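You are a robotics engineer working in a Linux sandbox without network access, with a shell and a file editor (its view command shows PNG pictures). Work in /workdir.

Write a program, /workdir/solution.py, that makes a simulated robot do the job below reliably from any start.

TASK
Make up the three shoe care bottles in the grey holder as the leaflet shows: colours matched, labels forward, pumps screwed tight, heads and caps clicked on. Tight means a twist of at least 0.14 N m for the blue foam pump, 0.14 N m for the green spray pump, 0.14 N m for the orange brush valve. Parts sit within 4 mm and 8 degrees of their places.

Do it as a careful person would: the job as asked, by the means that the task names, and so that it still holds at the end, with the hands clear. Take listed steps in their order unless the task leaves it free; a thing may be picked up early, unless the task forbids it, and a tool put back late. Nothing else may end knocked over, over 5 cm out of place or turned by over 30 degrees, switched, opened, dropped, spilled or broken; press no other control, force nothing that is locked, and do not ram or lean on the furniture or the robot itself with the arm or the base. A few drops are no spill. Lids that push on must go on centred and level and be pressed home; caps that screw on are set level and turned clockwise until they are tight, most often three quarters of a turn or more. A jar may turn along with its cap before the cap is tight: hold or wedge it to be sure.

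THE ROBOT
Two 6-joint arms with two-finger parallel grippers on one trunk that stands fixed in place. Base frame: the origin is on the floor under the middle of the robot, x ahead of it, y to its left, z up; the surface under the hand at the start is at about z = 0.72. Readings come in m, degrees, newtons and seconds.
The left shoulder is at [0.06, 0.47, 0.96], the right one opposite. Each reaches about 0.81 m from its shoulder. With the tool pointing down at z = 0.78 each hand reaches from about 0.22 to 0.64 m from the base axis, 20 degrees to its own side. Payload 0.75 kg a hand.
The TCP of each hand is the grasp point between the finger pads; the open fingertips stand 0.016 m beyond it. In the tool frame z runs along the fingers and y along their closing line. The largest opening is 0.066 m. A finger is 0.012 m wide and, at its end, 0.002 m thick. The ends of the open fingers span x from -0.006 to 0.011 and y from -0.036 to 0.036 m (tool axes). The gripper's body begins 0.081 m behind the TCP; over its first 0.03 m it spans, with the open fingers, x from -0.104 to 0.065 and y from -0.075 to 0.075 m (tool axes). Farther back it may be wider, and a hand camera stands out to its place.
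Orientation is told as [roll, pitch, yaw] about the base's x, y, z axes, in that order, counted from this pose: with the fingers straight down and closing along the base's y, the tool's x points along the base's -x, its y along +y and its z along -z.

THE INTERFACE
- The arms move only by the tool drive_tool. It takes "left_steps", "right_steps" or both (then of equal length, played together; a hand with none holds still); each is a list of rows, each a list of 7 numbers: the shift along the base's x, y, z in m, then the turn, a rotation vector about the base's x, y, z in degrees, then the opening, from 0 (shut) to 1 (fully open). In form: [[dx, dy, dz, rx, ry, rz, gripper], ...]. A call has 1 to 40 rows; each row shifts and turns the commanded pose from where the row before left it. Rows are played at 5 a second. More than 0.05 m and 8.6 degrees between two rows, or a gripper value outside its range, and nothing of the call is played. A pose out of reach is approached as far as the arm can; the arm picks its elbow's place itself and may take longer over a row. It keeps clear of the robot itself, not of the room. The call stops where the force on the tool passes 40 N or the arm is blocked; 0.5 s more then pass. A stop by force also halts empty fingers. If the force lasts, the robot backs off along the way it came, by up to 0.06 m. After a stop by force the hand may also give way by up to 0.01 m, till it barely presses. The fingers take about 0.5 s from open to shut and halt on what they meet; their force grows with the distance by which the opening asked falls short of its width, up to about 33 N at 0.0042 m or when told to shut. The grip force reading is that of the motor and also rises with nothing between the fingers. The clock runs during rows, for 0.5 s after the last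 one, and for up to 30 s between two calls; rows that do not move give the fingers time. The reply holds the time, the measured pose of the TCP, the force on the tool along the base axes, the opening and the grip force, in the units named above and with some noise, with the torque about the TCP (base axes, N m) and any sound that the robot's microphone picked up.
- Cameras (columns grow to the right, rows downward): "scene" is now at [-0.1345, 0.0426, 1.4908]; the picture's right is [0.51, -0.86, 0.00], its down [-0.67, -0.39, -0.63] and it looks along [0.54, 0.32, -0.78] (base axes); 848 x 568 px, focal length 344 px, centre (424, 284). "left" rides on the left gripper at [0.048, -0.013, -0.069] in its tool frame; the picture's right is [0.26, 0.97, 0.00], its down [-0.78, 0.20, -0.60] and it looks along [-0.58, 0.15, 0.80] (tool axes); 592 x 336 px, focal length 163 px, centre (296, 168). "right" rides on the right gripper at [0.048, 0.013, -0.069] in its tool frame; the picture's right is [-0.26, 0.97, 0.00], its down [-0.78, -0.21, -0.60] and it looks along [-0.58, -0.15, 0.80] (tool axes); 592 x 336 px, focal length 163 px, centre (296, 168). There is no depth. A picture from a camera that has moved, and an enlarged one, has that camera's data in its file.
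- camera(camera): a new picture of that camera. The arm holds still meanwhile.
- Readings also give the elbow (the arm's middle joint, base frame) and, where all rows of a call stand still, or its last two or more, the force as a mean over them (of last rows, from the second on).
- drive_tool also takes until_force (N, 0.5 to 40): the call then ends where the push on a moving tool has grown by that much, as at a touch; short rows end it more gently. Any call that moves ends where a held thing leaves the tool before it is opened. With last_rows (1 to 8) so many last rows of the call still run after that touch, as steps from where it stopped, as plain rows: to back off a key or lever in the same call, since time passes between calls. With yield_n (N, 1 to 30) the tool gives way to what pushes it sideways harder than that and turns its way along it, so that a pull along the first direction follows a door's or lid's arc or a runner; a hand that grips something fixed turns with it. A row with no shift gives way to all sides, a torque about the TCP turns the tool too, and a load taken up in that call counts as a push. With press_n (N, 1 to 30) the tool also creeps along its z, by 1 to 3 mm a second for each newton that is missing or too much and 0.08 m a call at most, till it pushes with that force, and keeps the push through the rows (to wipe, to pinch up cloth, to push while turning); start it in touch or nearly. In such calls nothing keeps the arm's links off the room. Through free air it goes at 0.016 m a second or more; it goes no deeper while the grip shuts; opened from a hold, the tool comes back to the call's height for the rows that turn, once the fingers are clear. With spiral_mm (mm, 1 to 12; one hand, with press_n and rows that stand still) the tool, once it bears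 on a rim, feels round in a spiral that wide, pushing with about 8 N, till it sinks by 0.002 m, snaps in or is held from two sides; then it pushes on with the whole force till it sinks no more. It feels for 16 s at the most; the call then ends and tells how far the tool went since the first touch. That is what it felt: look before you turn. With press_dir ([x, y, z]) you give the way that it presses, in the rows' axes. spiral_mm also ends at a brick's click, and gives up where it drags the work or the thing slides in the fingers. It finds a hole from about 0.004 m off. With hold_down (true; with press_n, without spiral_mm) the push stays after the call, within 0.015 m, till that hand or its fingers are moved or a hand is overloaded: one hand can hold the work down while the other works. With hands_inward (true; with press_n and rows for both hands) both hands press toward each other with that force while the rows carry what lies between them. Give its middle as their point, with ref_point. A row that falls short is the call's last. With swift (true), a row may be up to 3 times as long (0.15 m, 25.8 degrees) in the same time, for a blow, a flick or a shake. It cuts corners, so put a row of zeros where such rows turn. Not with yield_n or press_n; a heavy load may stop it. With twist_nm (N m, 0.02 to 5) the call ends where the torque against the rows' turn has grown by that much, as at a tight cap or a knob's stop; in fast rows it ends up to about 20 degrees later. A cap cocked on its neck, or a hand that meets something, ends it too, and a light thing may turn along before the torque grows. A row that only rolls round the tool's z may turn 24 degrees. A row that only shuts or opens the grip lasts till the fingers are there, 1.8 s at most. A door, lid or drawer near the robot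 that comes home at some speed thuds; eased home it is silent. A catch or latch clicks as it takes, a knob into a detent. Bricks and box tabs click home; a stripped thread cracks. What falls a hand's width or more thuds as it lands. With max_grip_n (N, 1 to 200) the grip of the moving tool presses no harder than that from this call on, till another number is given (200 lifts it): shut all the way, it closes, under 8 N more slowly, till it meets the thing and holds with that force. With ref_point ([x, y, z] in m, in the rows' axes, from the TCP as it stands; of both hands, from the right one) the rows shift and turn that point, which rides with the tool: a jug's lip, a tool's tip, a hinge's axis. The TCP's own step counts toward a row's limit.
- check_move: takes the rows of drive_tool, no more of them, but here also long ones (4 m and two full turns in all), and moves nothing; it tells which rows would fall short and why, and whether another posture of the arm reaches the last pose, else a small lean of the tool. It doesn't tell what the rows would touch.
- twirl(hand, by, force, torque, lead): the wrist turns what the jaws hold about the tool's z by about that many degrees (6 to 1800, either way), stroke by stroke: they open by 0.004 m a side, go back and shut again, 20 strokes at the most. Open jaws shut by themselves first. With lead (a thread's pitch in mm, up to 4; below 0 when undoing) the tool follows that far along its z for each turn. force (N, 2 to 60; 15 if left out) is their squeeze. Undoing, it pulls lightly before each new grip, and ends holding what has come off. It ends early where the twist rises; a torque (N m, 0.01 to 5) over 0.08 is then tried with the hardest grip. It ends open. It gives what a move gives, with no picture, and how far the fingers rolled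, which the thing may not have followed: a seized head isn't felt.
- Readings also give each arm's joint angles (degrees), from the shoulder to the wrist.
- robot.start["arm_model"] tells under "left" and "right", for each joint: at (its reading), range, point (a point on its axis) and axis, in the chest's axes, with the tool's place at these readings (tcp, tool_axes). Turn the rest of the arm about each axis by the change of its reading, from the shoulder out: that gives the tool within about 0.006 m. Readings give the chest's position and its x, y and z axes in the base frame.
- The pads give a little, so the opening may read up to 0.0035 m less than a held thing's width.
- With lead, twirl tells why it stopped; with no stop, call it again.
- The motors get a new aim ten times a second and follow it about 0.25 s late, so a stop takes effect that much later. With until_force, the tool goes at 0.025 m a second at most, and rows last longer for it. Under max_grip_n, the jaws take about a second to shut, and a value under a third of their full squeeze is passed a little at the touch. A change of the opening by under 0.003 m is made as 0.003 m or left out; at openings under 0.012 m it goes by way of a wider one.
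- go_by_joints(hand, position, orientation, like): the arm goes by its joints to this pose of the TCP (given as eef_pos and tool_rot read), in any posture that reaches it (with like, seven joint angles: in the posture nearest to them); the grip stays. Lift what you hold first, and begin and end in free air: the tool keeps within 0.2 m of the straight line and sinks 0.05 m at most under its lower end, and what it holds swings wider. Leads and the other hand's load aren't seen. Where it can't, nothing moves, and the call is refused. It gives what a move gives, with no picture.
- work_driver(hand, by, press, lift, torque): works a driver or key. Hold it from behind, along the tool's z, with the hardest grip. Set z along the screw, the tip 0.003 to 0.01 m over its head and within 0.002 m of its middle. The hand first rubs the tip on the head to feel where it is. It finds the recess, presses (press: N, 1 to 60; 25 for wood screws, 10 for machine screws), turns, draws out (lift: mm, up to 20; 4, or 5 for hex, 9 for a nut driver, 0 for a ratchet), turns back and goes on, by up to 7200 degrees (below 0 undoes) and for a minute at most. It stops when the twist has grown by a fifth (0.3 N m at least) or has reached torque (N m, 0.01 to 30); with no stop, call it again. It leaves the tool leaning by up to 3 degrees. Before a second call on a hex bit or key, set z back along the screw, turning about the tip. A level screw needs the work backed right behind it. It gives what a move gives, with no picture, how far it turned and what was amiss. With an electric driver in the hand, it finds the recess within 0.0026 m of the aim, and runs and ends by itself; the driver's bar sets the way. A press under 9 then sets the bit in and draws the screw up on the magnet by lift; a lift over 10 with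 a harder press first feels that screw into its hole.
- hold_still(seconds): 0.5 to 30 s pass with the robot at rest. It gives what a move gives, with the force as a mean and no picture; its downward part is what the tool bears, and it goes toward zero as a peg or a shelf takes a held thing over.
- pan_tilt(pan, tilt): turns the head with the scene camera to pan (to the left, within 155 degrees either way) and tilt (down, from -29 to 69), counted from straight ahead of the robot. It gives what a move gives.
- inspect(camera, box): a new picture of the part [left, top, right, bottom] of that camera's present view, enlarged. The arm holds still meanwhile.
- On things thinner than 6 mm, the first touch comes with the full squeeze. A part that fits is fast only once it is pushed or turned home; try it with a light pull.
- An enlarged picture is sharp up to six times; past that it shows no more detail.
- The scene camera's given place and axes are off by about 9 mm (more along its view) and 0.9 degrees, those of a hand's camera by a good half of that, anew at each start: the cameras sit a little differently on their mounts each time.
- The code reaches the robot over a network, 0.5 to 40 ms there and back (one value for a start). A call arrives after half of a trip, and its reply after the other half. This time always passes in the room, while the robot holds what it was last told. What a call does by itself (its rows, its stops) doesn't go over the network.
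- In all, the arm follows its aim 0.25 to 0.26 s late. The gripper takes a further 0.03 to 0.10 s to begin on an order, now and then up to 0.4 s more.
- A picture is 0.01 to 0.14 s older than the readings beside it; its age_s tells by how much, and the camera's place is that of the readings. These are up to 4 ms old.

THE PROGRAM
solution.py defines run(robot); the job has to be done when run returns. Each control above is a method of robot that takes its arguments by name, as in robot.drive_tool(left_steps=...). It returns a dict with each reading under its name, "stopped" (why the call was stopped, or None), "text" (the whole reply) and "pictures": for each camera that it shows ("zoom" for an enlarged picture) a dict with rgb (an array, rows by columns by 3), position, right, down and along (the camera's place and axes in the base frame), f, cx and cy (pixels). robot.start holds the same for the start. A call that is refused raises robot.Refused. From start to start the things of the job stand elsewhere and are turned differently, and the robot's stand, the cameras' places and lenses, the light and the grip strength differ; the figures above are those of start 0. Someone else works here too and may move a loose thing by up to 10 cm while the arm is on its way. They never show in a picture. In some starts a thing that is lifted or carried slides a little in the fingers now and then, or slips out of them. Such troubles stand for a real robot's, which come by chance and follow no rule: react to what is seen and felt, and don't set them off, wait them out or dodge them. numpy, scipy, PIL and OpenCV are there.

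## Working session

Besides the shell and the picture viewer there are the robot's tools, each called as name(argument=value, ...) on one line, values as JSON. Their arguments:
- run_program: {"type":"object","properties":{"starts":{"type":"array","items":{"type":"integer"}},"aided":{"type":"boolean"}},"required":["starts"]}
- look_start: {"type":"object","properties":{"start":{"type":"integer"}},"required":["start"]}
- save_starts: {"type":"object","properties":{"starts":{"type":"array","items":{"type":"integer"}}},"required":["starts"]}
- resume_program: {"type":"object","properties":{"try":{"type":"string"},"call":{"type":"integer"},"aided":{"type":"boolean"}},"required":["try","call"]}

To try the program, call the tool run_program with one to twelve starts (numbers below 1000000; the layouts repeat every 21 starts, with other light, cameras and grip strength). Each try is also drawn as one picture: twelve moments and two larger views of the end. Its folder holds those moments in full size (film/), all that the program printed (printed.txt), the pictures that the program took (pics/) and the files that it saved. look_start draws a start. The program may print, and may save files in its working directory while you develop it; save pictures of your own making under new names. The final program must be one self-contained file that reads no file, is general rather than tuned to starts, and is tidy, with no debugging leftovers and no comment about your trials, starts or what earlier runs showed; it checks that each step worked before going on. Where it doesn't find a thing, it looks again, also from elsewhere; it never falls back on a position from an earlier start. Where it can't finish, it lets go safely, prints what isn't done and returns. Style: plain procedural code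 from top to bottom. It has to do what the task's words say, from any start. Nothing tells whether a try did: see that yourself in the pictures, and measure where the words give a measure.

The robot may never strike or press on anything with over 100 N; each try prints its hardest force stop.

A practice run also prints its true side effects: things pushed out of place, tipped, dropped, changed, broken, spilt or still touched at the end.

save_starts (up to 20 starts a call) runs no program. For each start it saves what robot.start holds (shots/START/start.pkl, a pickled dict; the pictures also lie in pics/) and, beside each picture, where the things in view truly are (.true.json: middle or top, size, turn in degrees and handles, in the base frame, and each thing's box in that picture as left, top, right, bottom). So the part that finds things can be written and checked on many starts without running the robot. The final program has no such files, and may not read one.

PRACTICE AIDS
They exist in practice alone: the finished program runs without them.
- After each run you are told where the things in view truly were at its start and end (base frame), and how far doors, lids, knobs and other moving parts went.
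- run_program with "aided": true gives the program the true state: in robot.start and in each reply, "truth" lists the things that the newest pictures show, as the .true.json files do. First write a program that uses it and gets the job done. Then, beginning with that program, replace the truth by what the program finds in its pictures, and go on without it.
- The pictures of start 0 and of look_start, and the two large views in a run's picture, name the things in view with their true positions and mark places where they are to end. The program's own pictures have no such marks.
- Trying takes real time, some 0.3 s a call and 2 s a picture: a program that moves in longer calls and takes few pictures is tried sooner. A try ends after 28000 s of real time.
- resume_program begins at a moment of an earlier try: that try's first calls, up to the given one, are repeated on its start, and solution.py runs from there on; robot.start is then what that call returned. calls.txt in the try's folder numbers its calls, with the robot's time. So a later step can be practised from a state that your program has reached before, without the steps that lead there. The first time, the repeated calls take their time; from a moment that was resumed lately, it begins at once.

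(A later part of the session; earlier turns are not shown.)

```bash
cd /workdir; cat src/g_move.py src/i_job.py
```

```text
# ---------------------------------------------------------------- getting about and surveying

def travel(cell, arm, goal, opening=None, alone=True):
    """Takes an arm to joint angles by a clear path; alone, it first sends the other arm out of its way."""
    if alone and np.abs(other_arm(cell, arm).q - rest_joints(other_arm(cell, arm))).max() > 6 * DEG:
        retire(cell, other_arm(cell, arm))
    opening = arm.opening if opening is None else opening
    for _ in range(3):
        miss = twist_between(links(arm, arm.q).tool, links(arm, goal).tool)
        if np.linalg.norm(miss[:3]) < 12 * MM and np.linalg.norm(miss[3:]) < 4 * DEG and opening == arm.opening:
            return
        path = plan_path(cell, arm, goal, arm.width if arm.load is not None else opening)
        if path is None:
            raise Trouble("no clear path")
        arm.opening = opening
        stopped = follow(cell, arm, path)
        if stopped and stopped != FELL_SHORT:
            raise Trouble(stopped)
    raise Trouble(FELL_SHORT)


def retire(cell, arm):
    travel(cell, arm, rest_joints(arm), alone=False)


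def bench_views(cell):
    """Enlarged views from the head of all the places where parts may be."""
    return [take_view(cell, None, carry(cell.holder.pose, corners((x, y, 0.035), (0.11, 0.16, 0.035))))
            for x in (-0.14, 0.06) for y in (0.26, -0.02, -0.3)]


def viewpoint(cell, points, normals):
    """The arm and joint angles, well above everything, from which a hand's camera sees most of the points."""
    options, bodies = [], obstacles(cell)
    for arm in cell.arms:
        draw, count = cell.random.uniform, 3000
        places = points[cell.random.integers(len(points), size=count)] * (1, 1, 0) + draw((-0.2, -0.2, 0.87), (0.15, 0.2, 0.95), (count, 3))
        tools = tool_pose(places, draw(-np.pi, np.pi, count), draw(0, 50 * DEG, count), draw(-np.pi, np.pi, count))
        q = joints_to_reach(arm, tools)
        cameras = tools @ true_mount(arm)
        local = carry(inverse(cameras), points)
        sights = cameras[:, None, :3, 3] - points
        framed = np.all(np.abs(local[..., :2]) * arm.lens.f < 0.42 * arm.lens.size * local[..., 2:], axis=-1)
        worth = framed * np.clip(np.sum(sights * normals, -1) / np.sum(sights ** 2, -1) - 1, 0, 1.5)
        toll = 0.03 * np.abs(q - arm.q).max(1) + 0.1 * (np.abs(arm.q - rest_joints(arm)).max() < 6 * DEG)
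        order = np.argsort(-worth.sum(1) * (1 - toll) * (posture_room(arm, q) > 6 * DEG))[:60]
        order = order[(posture_room(arm, q[order]) > 6 * DEG) & (hand_clearance(arm, tools[order], FULL_OPENING, bodies, 0.825) > 0.9 * FAR)]
        for k in order[:20]:
            lens = Record(**{**vars(arm.lens), "pose": cameras[k], "screens": [finger_body(tools[k], FULL_OPENING)]})
            options.append((worth[k] @ clear_sight(lens, points, bodies) * (1 - toll[k]), arm, q[k]))
    if not options:
        raise Trouble("no place to look from")
    return max(options, key=lambda option: option[0])[1:]


def look_from_above(cell, points, normals):
    """Views of the points from a hand, brought to a good place for it."""
    arm, goal = viewpoint(cell, points, normals)
    travel(cell, arm, goal, FULL_OPENING)
    views = [take_view(cell, arm)]
    seen = clear_sight(views[0], points, obstacles(cell))
    if seen.any():
        views.append(take_view(cell, arm, np.vstack([corners(point, 0.03) for point in points[seen]])))
    return views if refine(cell, views) else []


def calibrate_arm(cell, arm):
    """Measures where the hand and its camera truly are, from views of the bench."""
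    y = arm.side * np.clip(arm.side * cell.holder.pose[1, 3] + 0.12, 0.1, 0.4)
    poses = [tool_pose((0.33, y, 0.97), -0.3 * arm.side, 0.1), tool_pose((0.38, y - 0.06 * arm.side, 0.93), -0.9 * arm.side, 0.4),
             tool_pose((0.3, y, 0.93), 0.3 * arm.side, 0.2), tool_pose((0.36, y + 0.08 * arm.side, 0.95), -0.6 * arm.side, 0.3)]
    arm.state, arm.spread = np.zeros(30), np.diag(CALIBRATION_SIGMA ** 2 + 1e-14)
    views, mounted, fitted = [make_view(cell.robot.start["pictures"][arm.name]), take_view(cell, arm)], False, 0
    for pose in poses:
        travel(cell, arm, joints_to_reach(arm, pose), FULL_OPENING)
        views.append(take_view(cell, arm))
        if not mounted:
            mounted = calibrate_mount(arm, views)
            views[-1].pose = arm.tool @ true_mount(arm)
        fitted += mounted and refine(cell, views[-1:])
        if fitted == 2:
            return
    raise Trouble(f"the {arm.name} hand's camera could not be calibrated")


def search_for(cell, parts, views):
    """Looks for the parts in the views, then with the hands wherever the table has not been seen."""
    table = carry(cell.holder.pose, np.mgrid[-0.21:0.14:0.02, -0.44:0.28:0.02, 0.012:1].reshape(3, -1).T)
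    table = table[clearance(table[:, None], [cell.holder, cell.rack] + cell.bench, floor=0) > 5 * MM]
    unseen = table
    for attempt in range(12):
        for part in parts:
            if part.pose is None:
                seats = [seat_of(cell, part, above * MM) for above in (0, 4, 8)] if part.handled else []
                find(cell, part, views, part.handled or cell.upset or attempt > 5, seats)
        if all(part.pose is not None for part in parts):
            return
        for view in views:
            unseen = unseen[~clear_sight(view, unseen, obstacles(cell)) | (np.linalg.norm(unseen - view.pose[:3, 3], axis=1) > (0.35 if view.arm else 2))]
        unseen = unseen if len(unseen) > 2 else table
        views = look_from_above(cell, unseen, UP)
    raise Trouble("not found: " + ", ".join(part.name for part in parts if part.pose is None))


def read_labels(cell, views):
    """Turns each bottle's pose so that its -x face is the labelled one, looking round them as needed."""
    counts = {bottle: np.zeros((4, 2)) for bottle in cell.parts if bottle.kind == "bottle" and not bottle.oriented}
    for _ in range(8):
        points, normals = [], []
        for bottle in list(counts):
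            counts[bottle] += sum(label_evidence(bottle, view, obstacles(cell, bottle)) for view in views)
            seen, white = counts[bottle].T
            labelled, bare = (white >= 6) & (white > 0.6 * seen), (seen >= 10) & (white < 0.15 * seen)
            log("label", bottle.name, counts[bottle].astype(int).tolist())  #DBG
            if labelled.sum() == 1 or bare.sum() == 3:
                face = labelled.argmax() if labelled.sum() == 1 else bare.argmin()
                bottle.pose, bottle.oriented = bottle.pose @ frame(axes=about(2, face * np.pi / 2)), True
                del counts[bottle]
                continue
            for face in bottle.pose @ frame(axes=about(2, np.flatnonzero(~bare | bare.all()) * np.pi / 2)):
                points += list(carry(face, np.array([(-22, -8, 25), (-22, 8, 25), (-22, 0, 70)]) * MM))
                normals += [-face[:3, 0]] * 3
        if not counts:
            return
        views = look_from_above(cell, np.array(points), np.array(normals))
    raise Trouble("the labels could not be made out")


def read_ends(cell, part, views):
    """Turns the pose of a head or a cap so that its foot is the open end, looking at the ends as needed."""
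    evidence = sum(end_evidence(part, view, obstacles(cell, part)) for view in views)
    for _ in range(3):
        if abs(evidence) < 0.9:
            rings, normals = end_faces(part)
            views = look_from_above(cell, rings.mean((1, 2)), normals)
            evidence += sum(end_evidence(part, view, obstacles(cell, part)) for view in views if part.share > 0.5)
    log("ENDS", part.name, round(evidence, 2), part.pose[:3, 2])  #DBG
    if evidence < -0.5:
        turned = motion(np.r_[0, 0, 0, np.pi * part.pose[:3, 0]], core(part)) @ part.pose
        part.pose = at_rest(part, turned) if flat_on_table(part) else turned
    part.oriented = abs(evidence) >= 0.9


def survey(cell):
    """Finds the holder and the parts in plain sight, and calibrates the cameras and arms against them."""
    for arm in cell.arms:
        goal = rest_joints(arm)
        follow(cell, arm, arm.q + np.outer(eased(int(np.abs(goal - arm.q).max() / (3.5 * DEG)) + 3), goal - arm.q))
    for pan in (6, 18, -8):
        cell.robot.pan_tilt(pan=pan, tilt=52)
        picture = cell.robot.camera(camera="scene")["pictures"]["scene"]
        cell.lens = lens_of(picture)
        if find_holder(cell, view_from(cell, None, picture)):
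            views = bench_views(cell)
            if calibrate_scene(cell, views):
                break
    else:
        raise Trouble("the holder was not found")
    cell.bench = bench(cell.holder) + [cell.deck]
    for part in sorted(cell.parts, key=lambda part: ("bottle", "cap", "pump", "head").index(part.kind)):
        find(cell, part, views)
    refine(cell, views)
    for arm in cell.arms[::-1]:
        calibrate_arm(cell, arm)
    cell.deck.pose = motion(np.mean([arm.state[BASE] for arm in cell.arms], axis=0), BASE_PIVOT)
    cell.surveyed = True


def make_cell(robot):
    robot = Spy(robot)  #DBG
    arms = [make_arm(robot.start, "left", 1), make_arm(robot.start, "right", -1)]
    parts = [thing(kind, colour) for kind in KINDS for colour in COLOURS]
    for arm in arms:
        arm.skin = hand_skin(arm.side)
    for part in parts:
        part.grips, part.skin = grips_of(part, arms[0]), skin(part.solids, 5 * MM)
        part.failed, part.troubles, part.proud = [], 0, 0.0
        part.oriented = part.kind != "bottle"
        part.handled = part.seated = part.fastened = False
    deck = thing("deck", pose=frame(), solids=[block((-100, -620, 500), (172, 620, 826))])
    cell = Record(robot=robot, arms=arms, holder=thing("holder"), rack=thing("rack"), deck=deck, bench=[], parts=parts,
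                  surveyed=False, snapped=False, upset=False, random=np.random.default_rng(0))
    cell.holder.walls = [block((x - 7, -115, 0), (x + 7, 115, 39)) for x in (-29, 29)]
    cell.holder.walls += [block((-36, low, 0), (36, high, 39)) for low, high in ((-115, -97), (-53, -22), (22, 53), (97, 115))]
    take_readings(cell, robot.start)
    return cell


# ---------------------------------------------------------------- the job

def set_aside(cell, arm):
    """Puts what a hand still holds down at a free spot."""
    plan = plan_set_down(cell, arm.load, arm, arm.in_hand, arm.width + 1.5 * MM)
    if not np.isfinite(plan.cost):
        raise Trouble(f"there is no place for the {arm.load.name}")
    put_down(cell, plan)


def retire_both(cell):
    """Takes both arms out of the way, the higher hand first unless the other is in its way."""
    first, second = sorted(cell.arms, key=lambda arm: -arm.tool[2, 3])
    if plan_path(cell, first, rest_joints(first), first.opening, persist=False) is None:
        first, second = second, first
    retire(cell, first)
    retire(cell, second)


def front_label_shows(cell, bottle, views):
    """False if the views show the front of a bottle in the holder to be bare."""
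    seen, white = sum(label_evidence(bottle, view, obstacles(cell, bottle)) for view in views)[0]
    log("front label", bottle.name, seen, white)  #DBG
    return seen < 8 or white > 0.3 * seen


def take_stock(cell):
    """Frees the hands and looks the bench over; finds anew whatever is not where it was."""
    for arm in cell.arms:
        if arm.load is not None:
            set_aside(cell, arm)
    retire_both(cell)
    for part in cell.parts:
        part.pose = seat_of(cell, part, part.proud) if part.fitted else part.pose
    views = bench_views(cell)
    if not refine(cell, views):
        raise Trouble("the bench could not be made out")
    for part in cell.parts:
        if part.pose is None or (part.expected > 20 and part.share < 0.3) or (not part.fitted and sunken(cell, part)):
            print(f"Looking for the {part.name}.")
            part.pose, part.fitted, part.oriented = None, False, False
        elif part.kind == "bottle" and part.fitted and not front_label_shows(cell, part, views):
            part.fitted = part.oriented = False
    search_for(cell, cell.parts, views)
    read_labels(cell, views)
    for part in cell.parts:
        if part.kind in KINDS[2:] and not (part.oriented or part.fitted):
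            read_ends(cell, part, views)
        if not part.fitted:
            judge(cell, part)
    compare(cell, "stock")  #DBG


def make_move(cell):
    """Fastens the part that rests on its seat, or else moves the next part."""
    resting = next((part for part in cell.parts if part.seated and not part.fitted), None)
    part, plan = (resting, None) if resting else next_move(cell)
    try:
        if resting:
            (screw_tight if part.kind == "pump" else press_again)(cell, part)
        elif plan:
            log("PLAN", part.name, plan.arm.name, "cost %.1f" % plan.cost, "final" if plan.final else "relay", "pinch" * (plan.lift is not None), "w", plan.width / MM, "lean", round(np.arccos(-(part.pose @ plan.hold)[2, 2]) / DEG), round(np.arccos(-plan.tool[2, 2]) / DEG), "t", cell.reply["time"])  #DBG
            take(cell, plan)
            (fit_part if plan.final else put_down)(cell, plan)
        else:
            look_closer(cell, part)
            raise Trouble("there is no way to take the " + part.name)
    except Trouble:
        part.troubles += 1
        part.oriented &= part.kind == "bottle"
        raise


def work(cell):
    """Surveys the bench and makes move after move, taking stock in between, till all is done or nothing helps."""
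    setbacks = 0
    for _ in range(70):
        try:
            if not cell.surveyed:
                survey(cell)
            take_stock(cell)
            checkpoint(cell, "stock")  #DBG
            if all(part.fitted for part in cell.parts):
                return
            make_move(cell)
            setbacks = 0
        except Exception as trouble:
            print(f"Setback: {trouble}.")
            log("TROUBLE", trouble, "" if isinstance(trouble, Trouble) else "CRASH " + traceback.format_exc())  #DBG
            setbacks += 1
            if setbacks > 7:
                return


def wind_up(cell):
    """Lowers what is still held till it stands, lets go, and takes the arms away."""
    for arm in cell.arms:
        if arm.load is not None:
            drop = carry(arm.load.pose, arm.load.skin)[:, 2].min() - TABLE_Z
            move_straight(cell, arm, shifted(arm.tool, -(drop + 2 * MM) * UP), free=False, until_force=12)
            let_go(cell, arm)
    retire_both(cell)


def run(robot):
    cell = make_cell(robot)
    work(cell)
    try:
        wind_up(cell)
    except Exception as trouble:
        print(f"The arms could not be taken away: {trouble}.")
    undone = [part.name for part in cell.parts if not part.fitted]
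    print("Not done: " + ", ".join(undone) + "." if undone else "All three bottles are made up.")
    log("END", undone, cell.reply["time"])  #DBG
```

```bash
cd /workdir; cat src/e_look.py
```

```text
# ---------------------------------------------------------------- looking

def hand_body(arm, margin=1.5):
    return thing("hand", pose=arm.tool, solids=hand_shape(arm.side, arm.width, margin))


def finger_body(tool, width):
    return thing("fingers", pose=tool, solids=finger_shape(width, 1.5))


def limb_bodies(arm):
    """The upper arm and the forearm, as things that may hide others."""
    chain = links(arm, arm.q + arm.state[ZEROS])
    return [thing("limb", pose=frame(chain.places[k], swing(UP, chain.places[k + 1] - chain.places[k])),
                  solids=[block((-55, -55, -50), (55, 55, 320))]) for k in (1, 2)]


def placed(cell):
    """Everything whose place is known."""
    return [body for body in [cell.holder, cell.rack, *cell.parts] if body.pose is not None]


def lens_now(cell, arm):
    """A hand's camera, or the scene camera, as it stands, with what of the robot may be in its way."""
    screens = [finger_body(each.tool, each.width) if each is arm else hand_body(each) for each in cell.arms]
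    screens += [limb for each in cell.arms if each is not arm for limb in limb_bodies(each)]
    pose = arm.tool @ true_mount(arm) if arm else cell.lens.pose
    return Record(**{**vars(arm.lens if arm else cell.lens), "pose": pose, "screens": screens})


def take_view(cell, arm=None, points=None):
    """A picture from a hand's camera or the scene camera, enlarged round the points if any are given."""
    name = arm.name if arm else "scene"
    if points is None:
        picture = cell.robot.camera(camera=name)["pictures"][name]
    else:
        lens = lens_now(cell, arm)
        pixels = np.clip(project(lens, points)[0], 0, lens.size)
        half = np.clip((np.ptp(pixels, axis=0) / lens.size).max(), 1 / 6, 0.98) * lens.size / 2
        centre = np.clip((pixels.max(0) + pixels.min(0)) / 2, half, lens.size - half)
        picture = cell.robot.inspect(camera=name, box=[int(v) for v in np.r_[centre - half, centre + half]])["pictures"]["zoom"]
    return view_from(cell, arm, picture)


def view_from(cell, arm, picture):
    view = make_view(picture)
    if arm:
        arm.q = joints_for(arm, view.pose @ inverse(arm.mount))
        place_hand(arm)
    lens = lens_now(cell, arm)
    view.arm, view.pose, view.screens = arm, lens.pose, lens.screens
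    return view


def camera_rates(arm):
    """How the hand's camera moves with each figure of the calibration."""
    poses = [true_tool(arm, arm.q, state) @ true_mount(arm, state) for state in arm.state + 1e-5 * np.eye(31, 30)]
    return np.array([twist_between(poses[-1], pose) for pose in poses[:-1]]).T / 1e-5


def forget_local(arm):
    """The calibration's local rest holds only near the posture in which it was measured."""
    keep = np.ones(30)
    keep[LOCAL] = np.exp(-np.abs(arm.q - arm.looked_from).max() / (25 * DEG) - 0.03)
    arm.spread = arm.spread * np.outer(keep, keep) + np.diag((1 - keep ** 2) * CALIBRATION_SIGMA ** 2)
    arm.looked_from = arm.q


def learn(arm, rates, camera):
    """Takes a fitted camera pose into the arm's calibration."""
    gain = arm.spread @ rates.T @ np.linalg.inv(camera.spread)
    arm.state = arm.state + gain @ camera.twist
    arm.spread = arm.spread - gain @ (camera.spread - camera.remains) @ gain.T


def hull_points(body):
    return np.vstack([piece.points for piece in body.solids])


def core(body):
    """The middle of a part's coloured body."""
    return carry(body.pose, body.solids[0].middle)


def standing(body):
    return abs(body.pose[2, 2]) > 0.99


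def flat_on_table(body):
    """Whether a thing stands or lies square on the table."""
    square = standing(body) or abs(body.pose[2, 2]) < 0.02
    return square and abs(carry(body.pose, hull_points(body))[:, 2].min() - TABLE_Z) < 0.8 * MM


def at_rest(part, pose):
    """The pose in which a part settles when it is let go on the table in this one."""
    axis = pose[:3, 2]
    level = swing(axis, axis * (UP if abs(axis[2]) > 0.7 and part.kind != "pump" else (1, 1, 0)))
    pose = motion(np.r_[0, 0, 0, turn_vector(level)], carry(pose, part.solids[0].middle)) @ pose
    return shifted(pose, (TABLE_Z - carry(pose, hull_points(part))[:, 2].min()) * UP)


def slack(cell, body, scale=1.0):
    """How far a thing may be from where it is thought to be. A round one is taken not to spin."""
    holders = [arm for arm in cell.arms if body is arm.load]
    if holders:
        tight = min(scale, 2.5)
        spread = likely((0.7 * scale, 0.4 * tight, 0.7 * scale), (0.5 * tight, scale, 0.5 * tight), holders[0].tool[:3, :3])
    elif body is cell.holder:
        spread = likely(0, 0)
    elif body is cell.rack:
        spread = likely((0.3, 0.3, 0), (0, 0, 0.15))
    elif body.fitted:
        spread = likely((0.4, 0.4, 0.15), (0.15, 0.15, 0.6))
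    elif flat_on_table(body):
        spread = likely((scale, scale, 0.03), (0.02, 0.02, 2 * scale))
    else:
        spread = likely(0.5 * scale, (0.5 if standing(body) else 1.2) * scale)
    spin = np.r_[0, 0, 0, body.pose[:3, 2]] * (body.kind in KINDS[1:])
    keep = np.eye(6) - np.outer(spin, spin)
    return keep @ spread @ keep + likely(0, 0)


def sunken(cell, part):
    """Whether a part is thought to be deep inside something else, which cannot be."""
    wall = part.skin[np.hypot(*part.skin[:, :2].T) > 0.85 * part.solids[0].points[:, 0].max()]
    others = [Record(pose=cell.holder.pose, solids=cell.holder.walls), cell.rack]
    others += [other for other in placed(cell) if other.kind in KINDS[:2] and other is not part]
    return clearance(carry(part.pose, wall)[None], others, floor=0)[0] < -(3 if part.kind in KINDS[2:] else 5) * MM


def merit_of(result):
    return 2 * result.agreed[0] - result.expected[0]


def refit(cell, body, views):
    """Tries poses ever farther round a thing's present one, and keeps the one that fits the views best."""
    start, others, tries = body.pose, placed(cell), []
    for scale in (0, 3, 8, 20) if any(body is arm.load for arm in cell.arms) else (0, 3, 8):
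        if tries and max(share for _, share, _ in tries) > 0.75:
            break
        body.pose = start
        moved = mover([body], core(body), slack(cell, body, max(scale, 1)))
        if scale:
            moved.twist = search(views, [body], others, moved.spread, moved.pivot, 0.4 * scale)
            body.pose, moved.twist = motion(moved.twist, moved.pivot) @ start, np.zeros(6)
        result = fit(views, [body], others, [moved], (3, 2, 1.2, 1.0) if scale else ())
        if not (scale and sunken(cell, body)):
            tries.append((merit_of(result) - 2 * scale, result.share[0], body.pose))
    log("  refit", body.name, *[f"{m:.0f} {s:.2f} {tw(twist_between(start, p))}" for m, s, p in tries])  #DBG
    _, share, pose = max(tries, key=lambda each: each[0])
    body.pose = pose if share > 0.5 else start
    return share if share > 0.5 else tries[0][1]


def refine(cell, views, focus=(), scale=2.0):
    """Fits the cameras and the known things to views of one moment. Things in focus may be further off.

    Each thing is left with the number of edge samples that should show, and the share of them that do.
    Returns whether the views as a whole fit.
    """
    for body in placed(cell):
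        body.expected, body.share = 0, 0
    bodies = [b for b in placed(cell) if any(in_picture(v, project(v, carry(b.pose, hull_points(b)))[0]).any() for v in views)]
    loads = [arm.load for arm in cell.arms]
    before = {member: member.pose for member in views + placed(cell) + [s for v in views for s in v.screens]}
    head = mover([v for v in views if not v.arm], cell.lens.pose[:3, 3], cell.lens_spread + likely(0.15, 0.008))
    hands, reach = {}, 2.5 * scale if focus else 2.5
    for number, arm in enumerate(cell.arms):
        own = [v for v in views if v.arm is arm]
        if own or arm.load in bodies:
            forget_local(arm)
            rates = camera_rates(arm)
            riders = [v.screens[number] for v in views] + [b for b in bodies if b is arm.load]
            hand = hands[arm] = mover(own + riders, (arm.tool @ true_mount(arm))[:3, 3], rates @ arm.spread @ rates.T + likely(0.05, 0.02))
            hand.rates = rates
            if own and np.sqrt(np.trace(hand.spread[:3, :3]) + 0.06 * np.trace(hand.spread[3:, 3:])) > 5 * MM:
                hand.twist = -search(own[:1], [b for b in bodies if b not in loads], [], hand.spread, hand.pivot, 6.0)
                reach = max(reach, 9)
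    stacks = [[part for part in cell.parts if part.fitted and part.colour == colour] for colour in COLOURS]
    groups = [[b] for b in bodies if not b.fitted] + [stack for stack in stacks if stack]
    movers = [mover(group, core(group[0]), slack(cell, group[0], scale if group[0] in focus else 1.0)) for group in groups]
    reaches = [r for r in (9, 6, 4) if r < 1.3 * reach] + [2.5, 1.5, 1.0]
    result = fit(views, bodies, cell.bench, movers + [head, *hands.values()], reaches)
    note_fit(cell, views, bodies, result, hands, head, movers)  #DBG
    good = result.share > 0.5
    if result.agreed[good].sum() < max(40, 0.35 * result.expected.sum()):
        for member, pose in before.items():
            member.pose = pose
        return False
    cell.lens.pose, cell.lens_spread = motion(head.twist, head.pivot) @ cell.lens.pose, head.remains
    for body, expected, share in zip(bodies, result.expected, result.share):
        body.expected, body.share = expected, share
        if share < 0.5 and body not in loads and not body.fitted:
            body.pose = before[body]
        free = body.colour and not body.fitted and (len(views) > 1 or body not in loads)
        if free and expected > 30 and share < (0.7 if body in focus else 0.45):
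            body.share = refit(cell, body, views)
    for arm, hand in hands.items():
        learn(arm, hand.rates, hand)
        if arm.load is not None:
            arm.in_hand = inverse(true_tool(arm, arm.q)) @ arm.load.pose
        place_hand(arm)
    return True


def calibrate_mount(arm, views):
    """Finds where the camera sits on its hand, from the open fingertips against the backgrounds of several views."""
    fingers, spread = [thing("fingers", pose=frame(), solids=finger_shape(FULL_OPENING))], np.diag(CALIBRATION_SIGMA[MOUNT] ** 2)
    best, best_merit = None, 0
    for chosen in [slice(None), *(slice(k, k + 1) for k in range(len(views)))]:
        lenses = [Record(**{**vars(view), "pose": arm.mount, "screens": []}) for view in views]
        camera = mover(lenses, arm.mount[:3, 3], spread)
        camera.twist = -search(lenses[chosen], fingers, [], spread, camera.pivot, 4.0)
        result = fit(lenses, fingers, [], [camera], (4, 3, 2, 1.5, 1.0, 0.7))
        log("mount", arm.name, tw(camera.twist), result.share)  #DBG
        if result.share[0] > 0.75 and merit_of(result) > best_merit:
            best, best_merit = camera, merit_of(result)
    if best:
        best.remains = len(views) * best.remains + likely(0.3, 0)
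        learn(arm, np.eye(30)[MOUNT], best)
    return best is not None


# ---------------------------------------------------------------- finding things

def unexplained(view, colour, pale, bodies):
    """Pixels, a few millimetres apart, in patches of the colour that no known thing accounts for."""
    strength = view.maps[TONES.index(colour)]
    mask = ((strength > 0.11) & (strength < 0.36) if pale else strength > 0.27).astype(np.uint8)
    scale = view.f * MM / np.linalg.norm(on_level(view, view.centre, TABLE_Z) - view.pose[:3, 3])
    known = np.zeros_like(mask)
    for body in bodies:
        for piece in body.solids + body.marks:
            pixels, depth = project(view, carry(body.pose, piece.points))
            if piece.tone == colour and depth.min() > 0.01:
                cv2.fillConvexPoly(known, cv2.convexHull(np.clip(pixels, -5000, 5000).round().astype(np.int32)), 1)
    disc = cv2.getStructuringElement(cv2.MORPH_ELLIPSE, (int(np.clip(5 * scale, 3, 25)) | 1,) * 2)
    mask = cv2.morphologyEx(mask & ~cv2.dilate(known, disc), cv2.MORPH_OPEN, disc)
    step = int(np.clip(2.2 * scale, 1, 12))
    rows, columns = np.nonzero(cv2.dilate(mask, disc)[::step, ::step])
    return np.c_[columns, rows] * float(step), max(1.3, 1.8 * scale)


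def resting_axes(kind, fallen):
    """The ways in which a thing of this kind may stand or lie."""
    def lying(headings, tilts):
        return [about(2, h * DEG) @ about(1, t * DEG) for h in headings for t in tilts]
    if kind == "holder":
        return list(about(2, np.array([-3, 0, 3]) * DEG))
    if kind == "pump":
        return lying(range(0, 360, 12), (90, 60, 115)) + [np.eye(3)]
    upright = list(about(2, np.arange(0, 90, 9) * DEG)) if kind == "bottle" else [np.eye(3)]
    return upright + (lying(range(0, 360, 15), (90,)) + lying([0], (180,) * (kind != "bottle")) if fallen else [])


def guesses(view, body, pixels, blur, fallen=False, perches=()):
    """The best few poses that put the body's middle on one of the pixels, resting on the table or on one of the perches."""
    centre, found = body.solids[0].middle, []
    for axes, perch in itertools.product(resting_axes(body.kind, fallen), [None, *perches]):
        height = ((centre - hull_points(body)) @ axes[2]).max()
        spots = on_level(view, pixels, TABLE_Z + height + (hull_points(perch)[:, 2].max() if perch else 0))
        spots = spots[(spots[:, 0] > 0.15) & (spots[:, 0] < 0.78) & (np.abs(spots[:, 1]) < 0.75)]
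        if perch:
            spots = spots[clearance(spots[:, None] - height * UP, [perch]) < 2 * MM]
        patches = np.unique(np.floor(spots[:, :2] / 0.09), axis=0, return_inverse=True)[1].ravel()
        for patch in np.unique(patches):
            near = spots[patches == patch]
            body.pose = frame(near.mean(0) - axes @ centre, axes)
            scores = motion_scores(view, visible_edges(view, [body], []), frame(near - near.mean(0)), blur)
            found.append((scores.max(), near[scores.argmax()], axes))
    best = []
    for _, spot, axes in sorted(found, key=lambda guess: -guess[0]):
        alike = [a for s, a in best if np.linalg.norm(s - spot) < 0.015]
        if len(best) < 5 and len(alike) < 3 and all(a[:, 2] @ axes[:, 2] < 0.9 for a in alike):
            best.append((spot, axes))
    body.pose = None
    return [frame(spot - axes @ centre, axes) for spot, axes in best]


def find(cell, part, views, fallen=False, hunches=()):
    """Looks for a part in the views, at some poses and on the table, and gives it the pose that fits them all best."""
    part.pose = None
    others, best, best_merit = placed(cell), None, 15
    for part.pose in hunches:
        result = fit(views, [part], others, [mover([part], core(part), slack(cell, part, 3))], (4, 2.5, 1.5, 1.0))
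        if result.share[0] > 0.6 and merit_of(result) > best_merit and not sunken(cell, part):
            best, best_merit, share = part.pose, merit_of(result), result.share[0]
    for view in views:
        pixels, blur = unexplained(view, part.colour, part.kind == "cap", others)
        for guess in guesses(view, part, pixels, blur, fallen, [cell.holder, cell.rack][:2 if cell.upset else part.kind == "pump"]):
            part.pose = guess
            for on_table in [True] * bool(flat_on_table(part)) + [False] * (part.kind == "pump" or fallen):
                part.pose = guess
                free = likely((4, 4, 15), 12, swing(UP, unit(core(part) - view.pose[:3, 3])))
                own = fit([view], [part], others, [mover([part], core(part), slack(cell, part, 5) if on_table else free)], (6, 4, 3, 2, 1.2))
                if own.share[0] > 0.5:
                    result = fit(views, [part], others, [mover([part], core(part), slack(cell, part, 4))], (9, 6, 4, 2.5, 1.5, 1.0))
                    merit = merit_of(result) * (1 if on_table else 0.85) * (1 if part.kind == "pump" or guess[2, 2] > 0.9 else 0.85)
                    note_guess(cell, part, own, result, views.index(view))  #DBG
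                    if merit > best_merit and not sunken(cell, part):
                        best, best_merit, share = part.pose, merit, result.share[0]
        if best is not None and share > 0.7 and best_merit > 75:
            break
    part.pose = best
    return best is not None


def find_holder(cell, view):
    """Finds the holder, and the rack beside it."""
    holder, rack, scores = cell.holder, cell.rack, []
    for holder.pose in guesses(view, holder, np.mgrid[:view.size[0]:2.5, :view.size[1]:2.5].reshape(2, -1).T, 2.0):
        result = fit([view], [holder], [], [mover([holder], core(holder), likely(6, (1, 1, 3)))], (8, 6, 4, 3))
        scores.append((result.agreed[0] * result.share[0], holder.pose))
    score, pose = max(scores, key=lambda score: score[0], default=(0, None))
    holder.pose = None
    if score > 50:
        holder.pose = frame(on_level(view, project(view, pose[:3, 3])[0], TABLE_Z), about(2, heading(pose[:3, 0])))
        rack.pose = holder.pose @ frame((-0.073, -0.225, 0))
        rack.pose = motion(search([view], [rack], [], likely((12, 12, 0), (0, 0, 2)), core(rack), 7.0), core(rack)) @ rack.pose
    return holder.pose is not None


def calibrate_scene(cell, views):
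    """Fits the scene camera to the holder and the rack, which stand flat on the table."""
    head = mover(views, cell.lens.pose[:3, 3], likely(12, 1.0))
    flat = [mover([body], core(body), likely((8, 8, 0), (0, 0, 2))) for body in (cell.holder, cell.rack)]
    result = fit(views, [cell.holder, cell.rack], [], flat + [head], (8, 6, 4, 3, 2, 1.5, 1.0))
    cell.lens.pose, cell.lens_spread = views[0].pose, likely(2.0, 0.2)
    log("scene", result.agreed, result.expected)  #DBG
    return result.share.min() > 0.6 and result.agreed[0] > 250


def label_evidence(bottle, view, bodies):
    """For each face of a bottle, how many points of a label's white bands are in sight, and how many are white."""
    grid = np.array([(-21.3, y, z) for y in np.linspace(-12, 12, 5) for z in (14, 20, 26, 32, 67, 71, 74)]) * MM
    counts = np.zeros((4, 2))
    for face in range(4):
        pose = bottle.pose @ frame(axes=about(2, face * np.pi / 2))
        points = carry(pose, grid)
        sights = view.pose[:3, 3] - points
        slant = unit(sights) @ -pose[:3, 0]
        width = slant * 42 * MM * view.f / np.linalg.norm(sights, axis=1)
        seen = clear_sight(view, points, bodies) & (slant > 0.2) & (width > 10)
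        strength = read_map(view.maps[TONES.index(bottle.colour)], project(view, points[seen])[0])
        white = read_map(view.maps[TONES.index("white")], project(view, points[seen])[0])
        counts[face] = seen.sum(), np.sum((strength < 0.16) & (white > 0.55))
    return counts


def end_faces(part):
    """Rings of points on the foot and on the top of a head or a cap, and the way that each of the two faces.

    Were the end open, its first ring would lie in the hollow and the others on the rim.
    """
    body = part.solids[0]
    shares = (0.17, 0.5, 0.6, 0.7) if part.kind == "head" else (0.68, 0.86, 0.92, 0.98)
    rings = np.array([[ring(z, share * body.points[:, 0].max(), 24) for share in shares] for z in (0, 2 * body.middle[2])])
    return carry(part.pose, rings), np.outer((-1, 1), part.pose[:3, 2])


def end_evidence(part, view, bodies):
    """Above 0 if the view shows the foot of a head or a cap open or its top closed, below 0 if the reverse."""
    evidence = 0.0
    for sign, rings, normal in zip((1, -1), *end_faces(part)):
        sight = view.pose[:3, 3] - rings[0].mean(0)
        slant, pixels = unit(sight) @ normal, project(view, rings)[0]
        note_end(part, view, rings[0].mean(0)[None], normal, sign, slant, bodies)  #DBG
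        if slant > 0.42 and slant * view.f * MM > 0.7 * np.linalg.norm(sight) and clear_sight(view, rings.reshape(-1, 3), bodies).all():
            brightness = read_map(view.brightness, pixels)
            contrast = np.percentile(brightness[0] / (brightness[1:].max(0) + 1), 25)
            bristles = len(part.solids) > 1 and np.mean(read_map(view.maps[TONES.index(part.colour)], pixels[1:]) < 0.15) > 0.12
            evidence += sign * (-1 if bristles else np.clip((0.58 - contrast) / 0.12, -1, 1))
    return evidence
```

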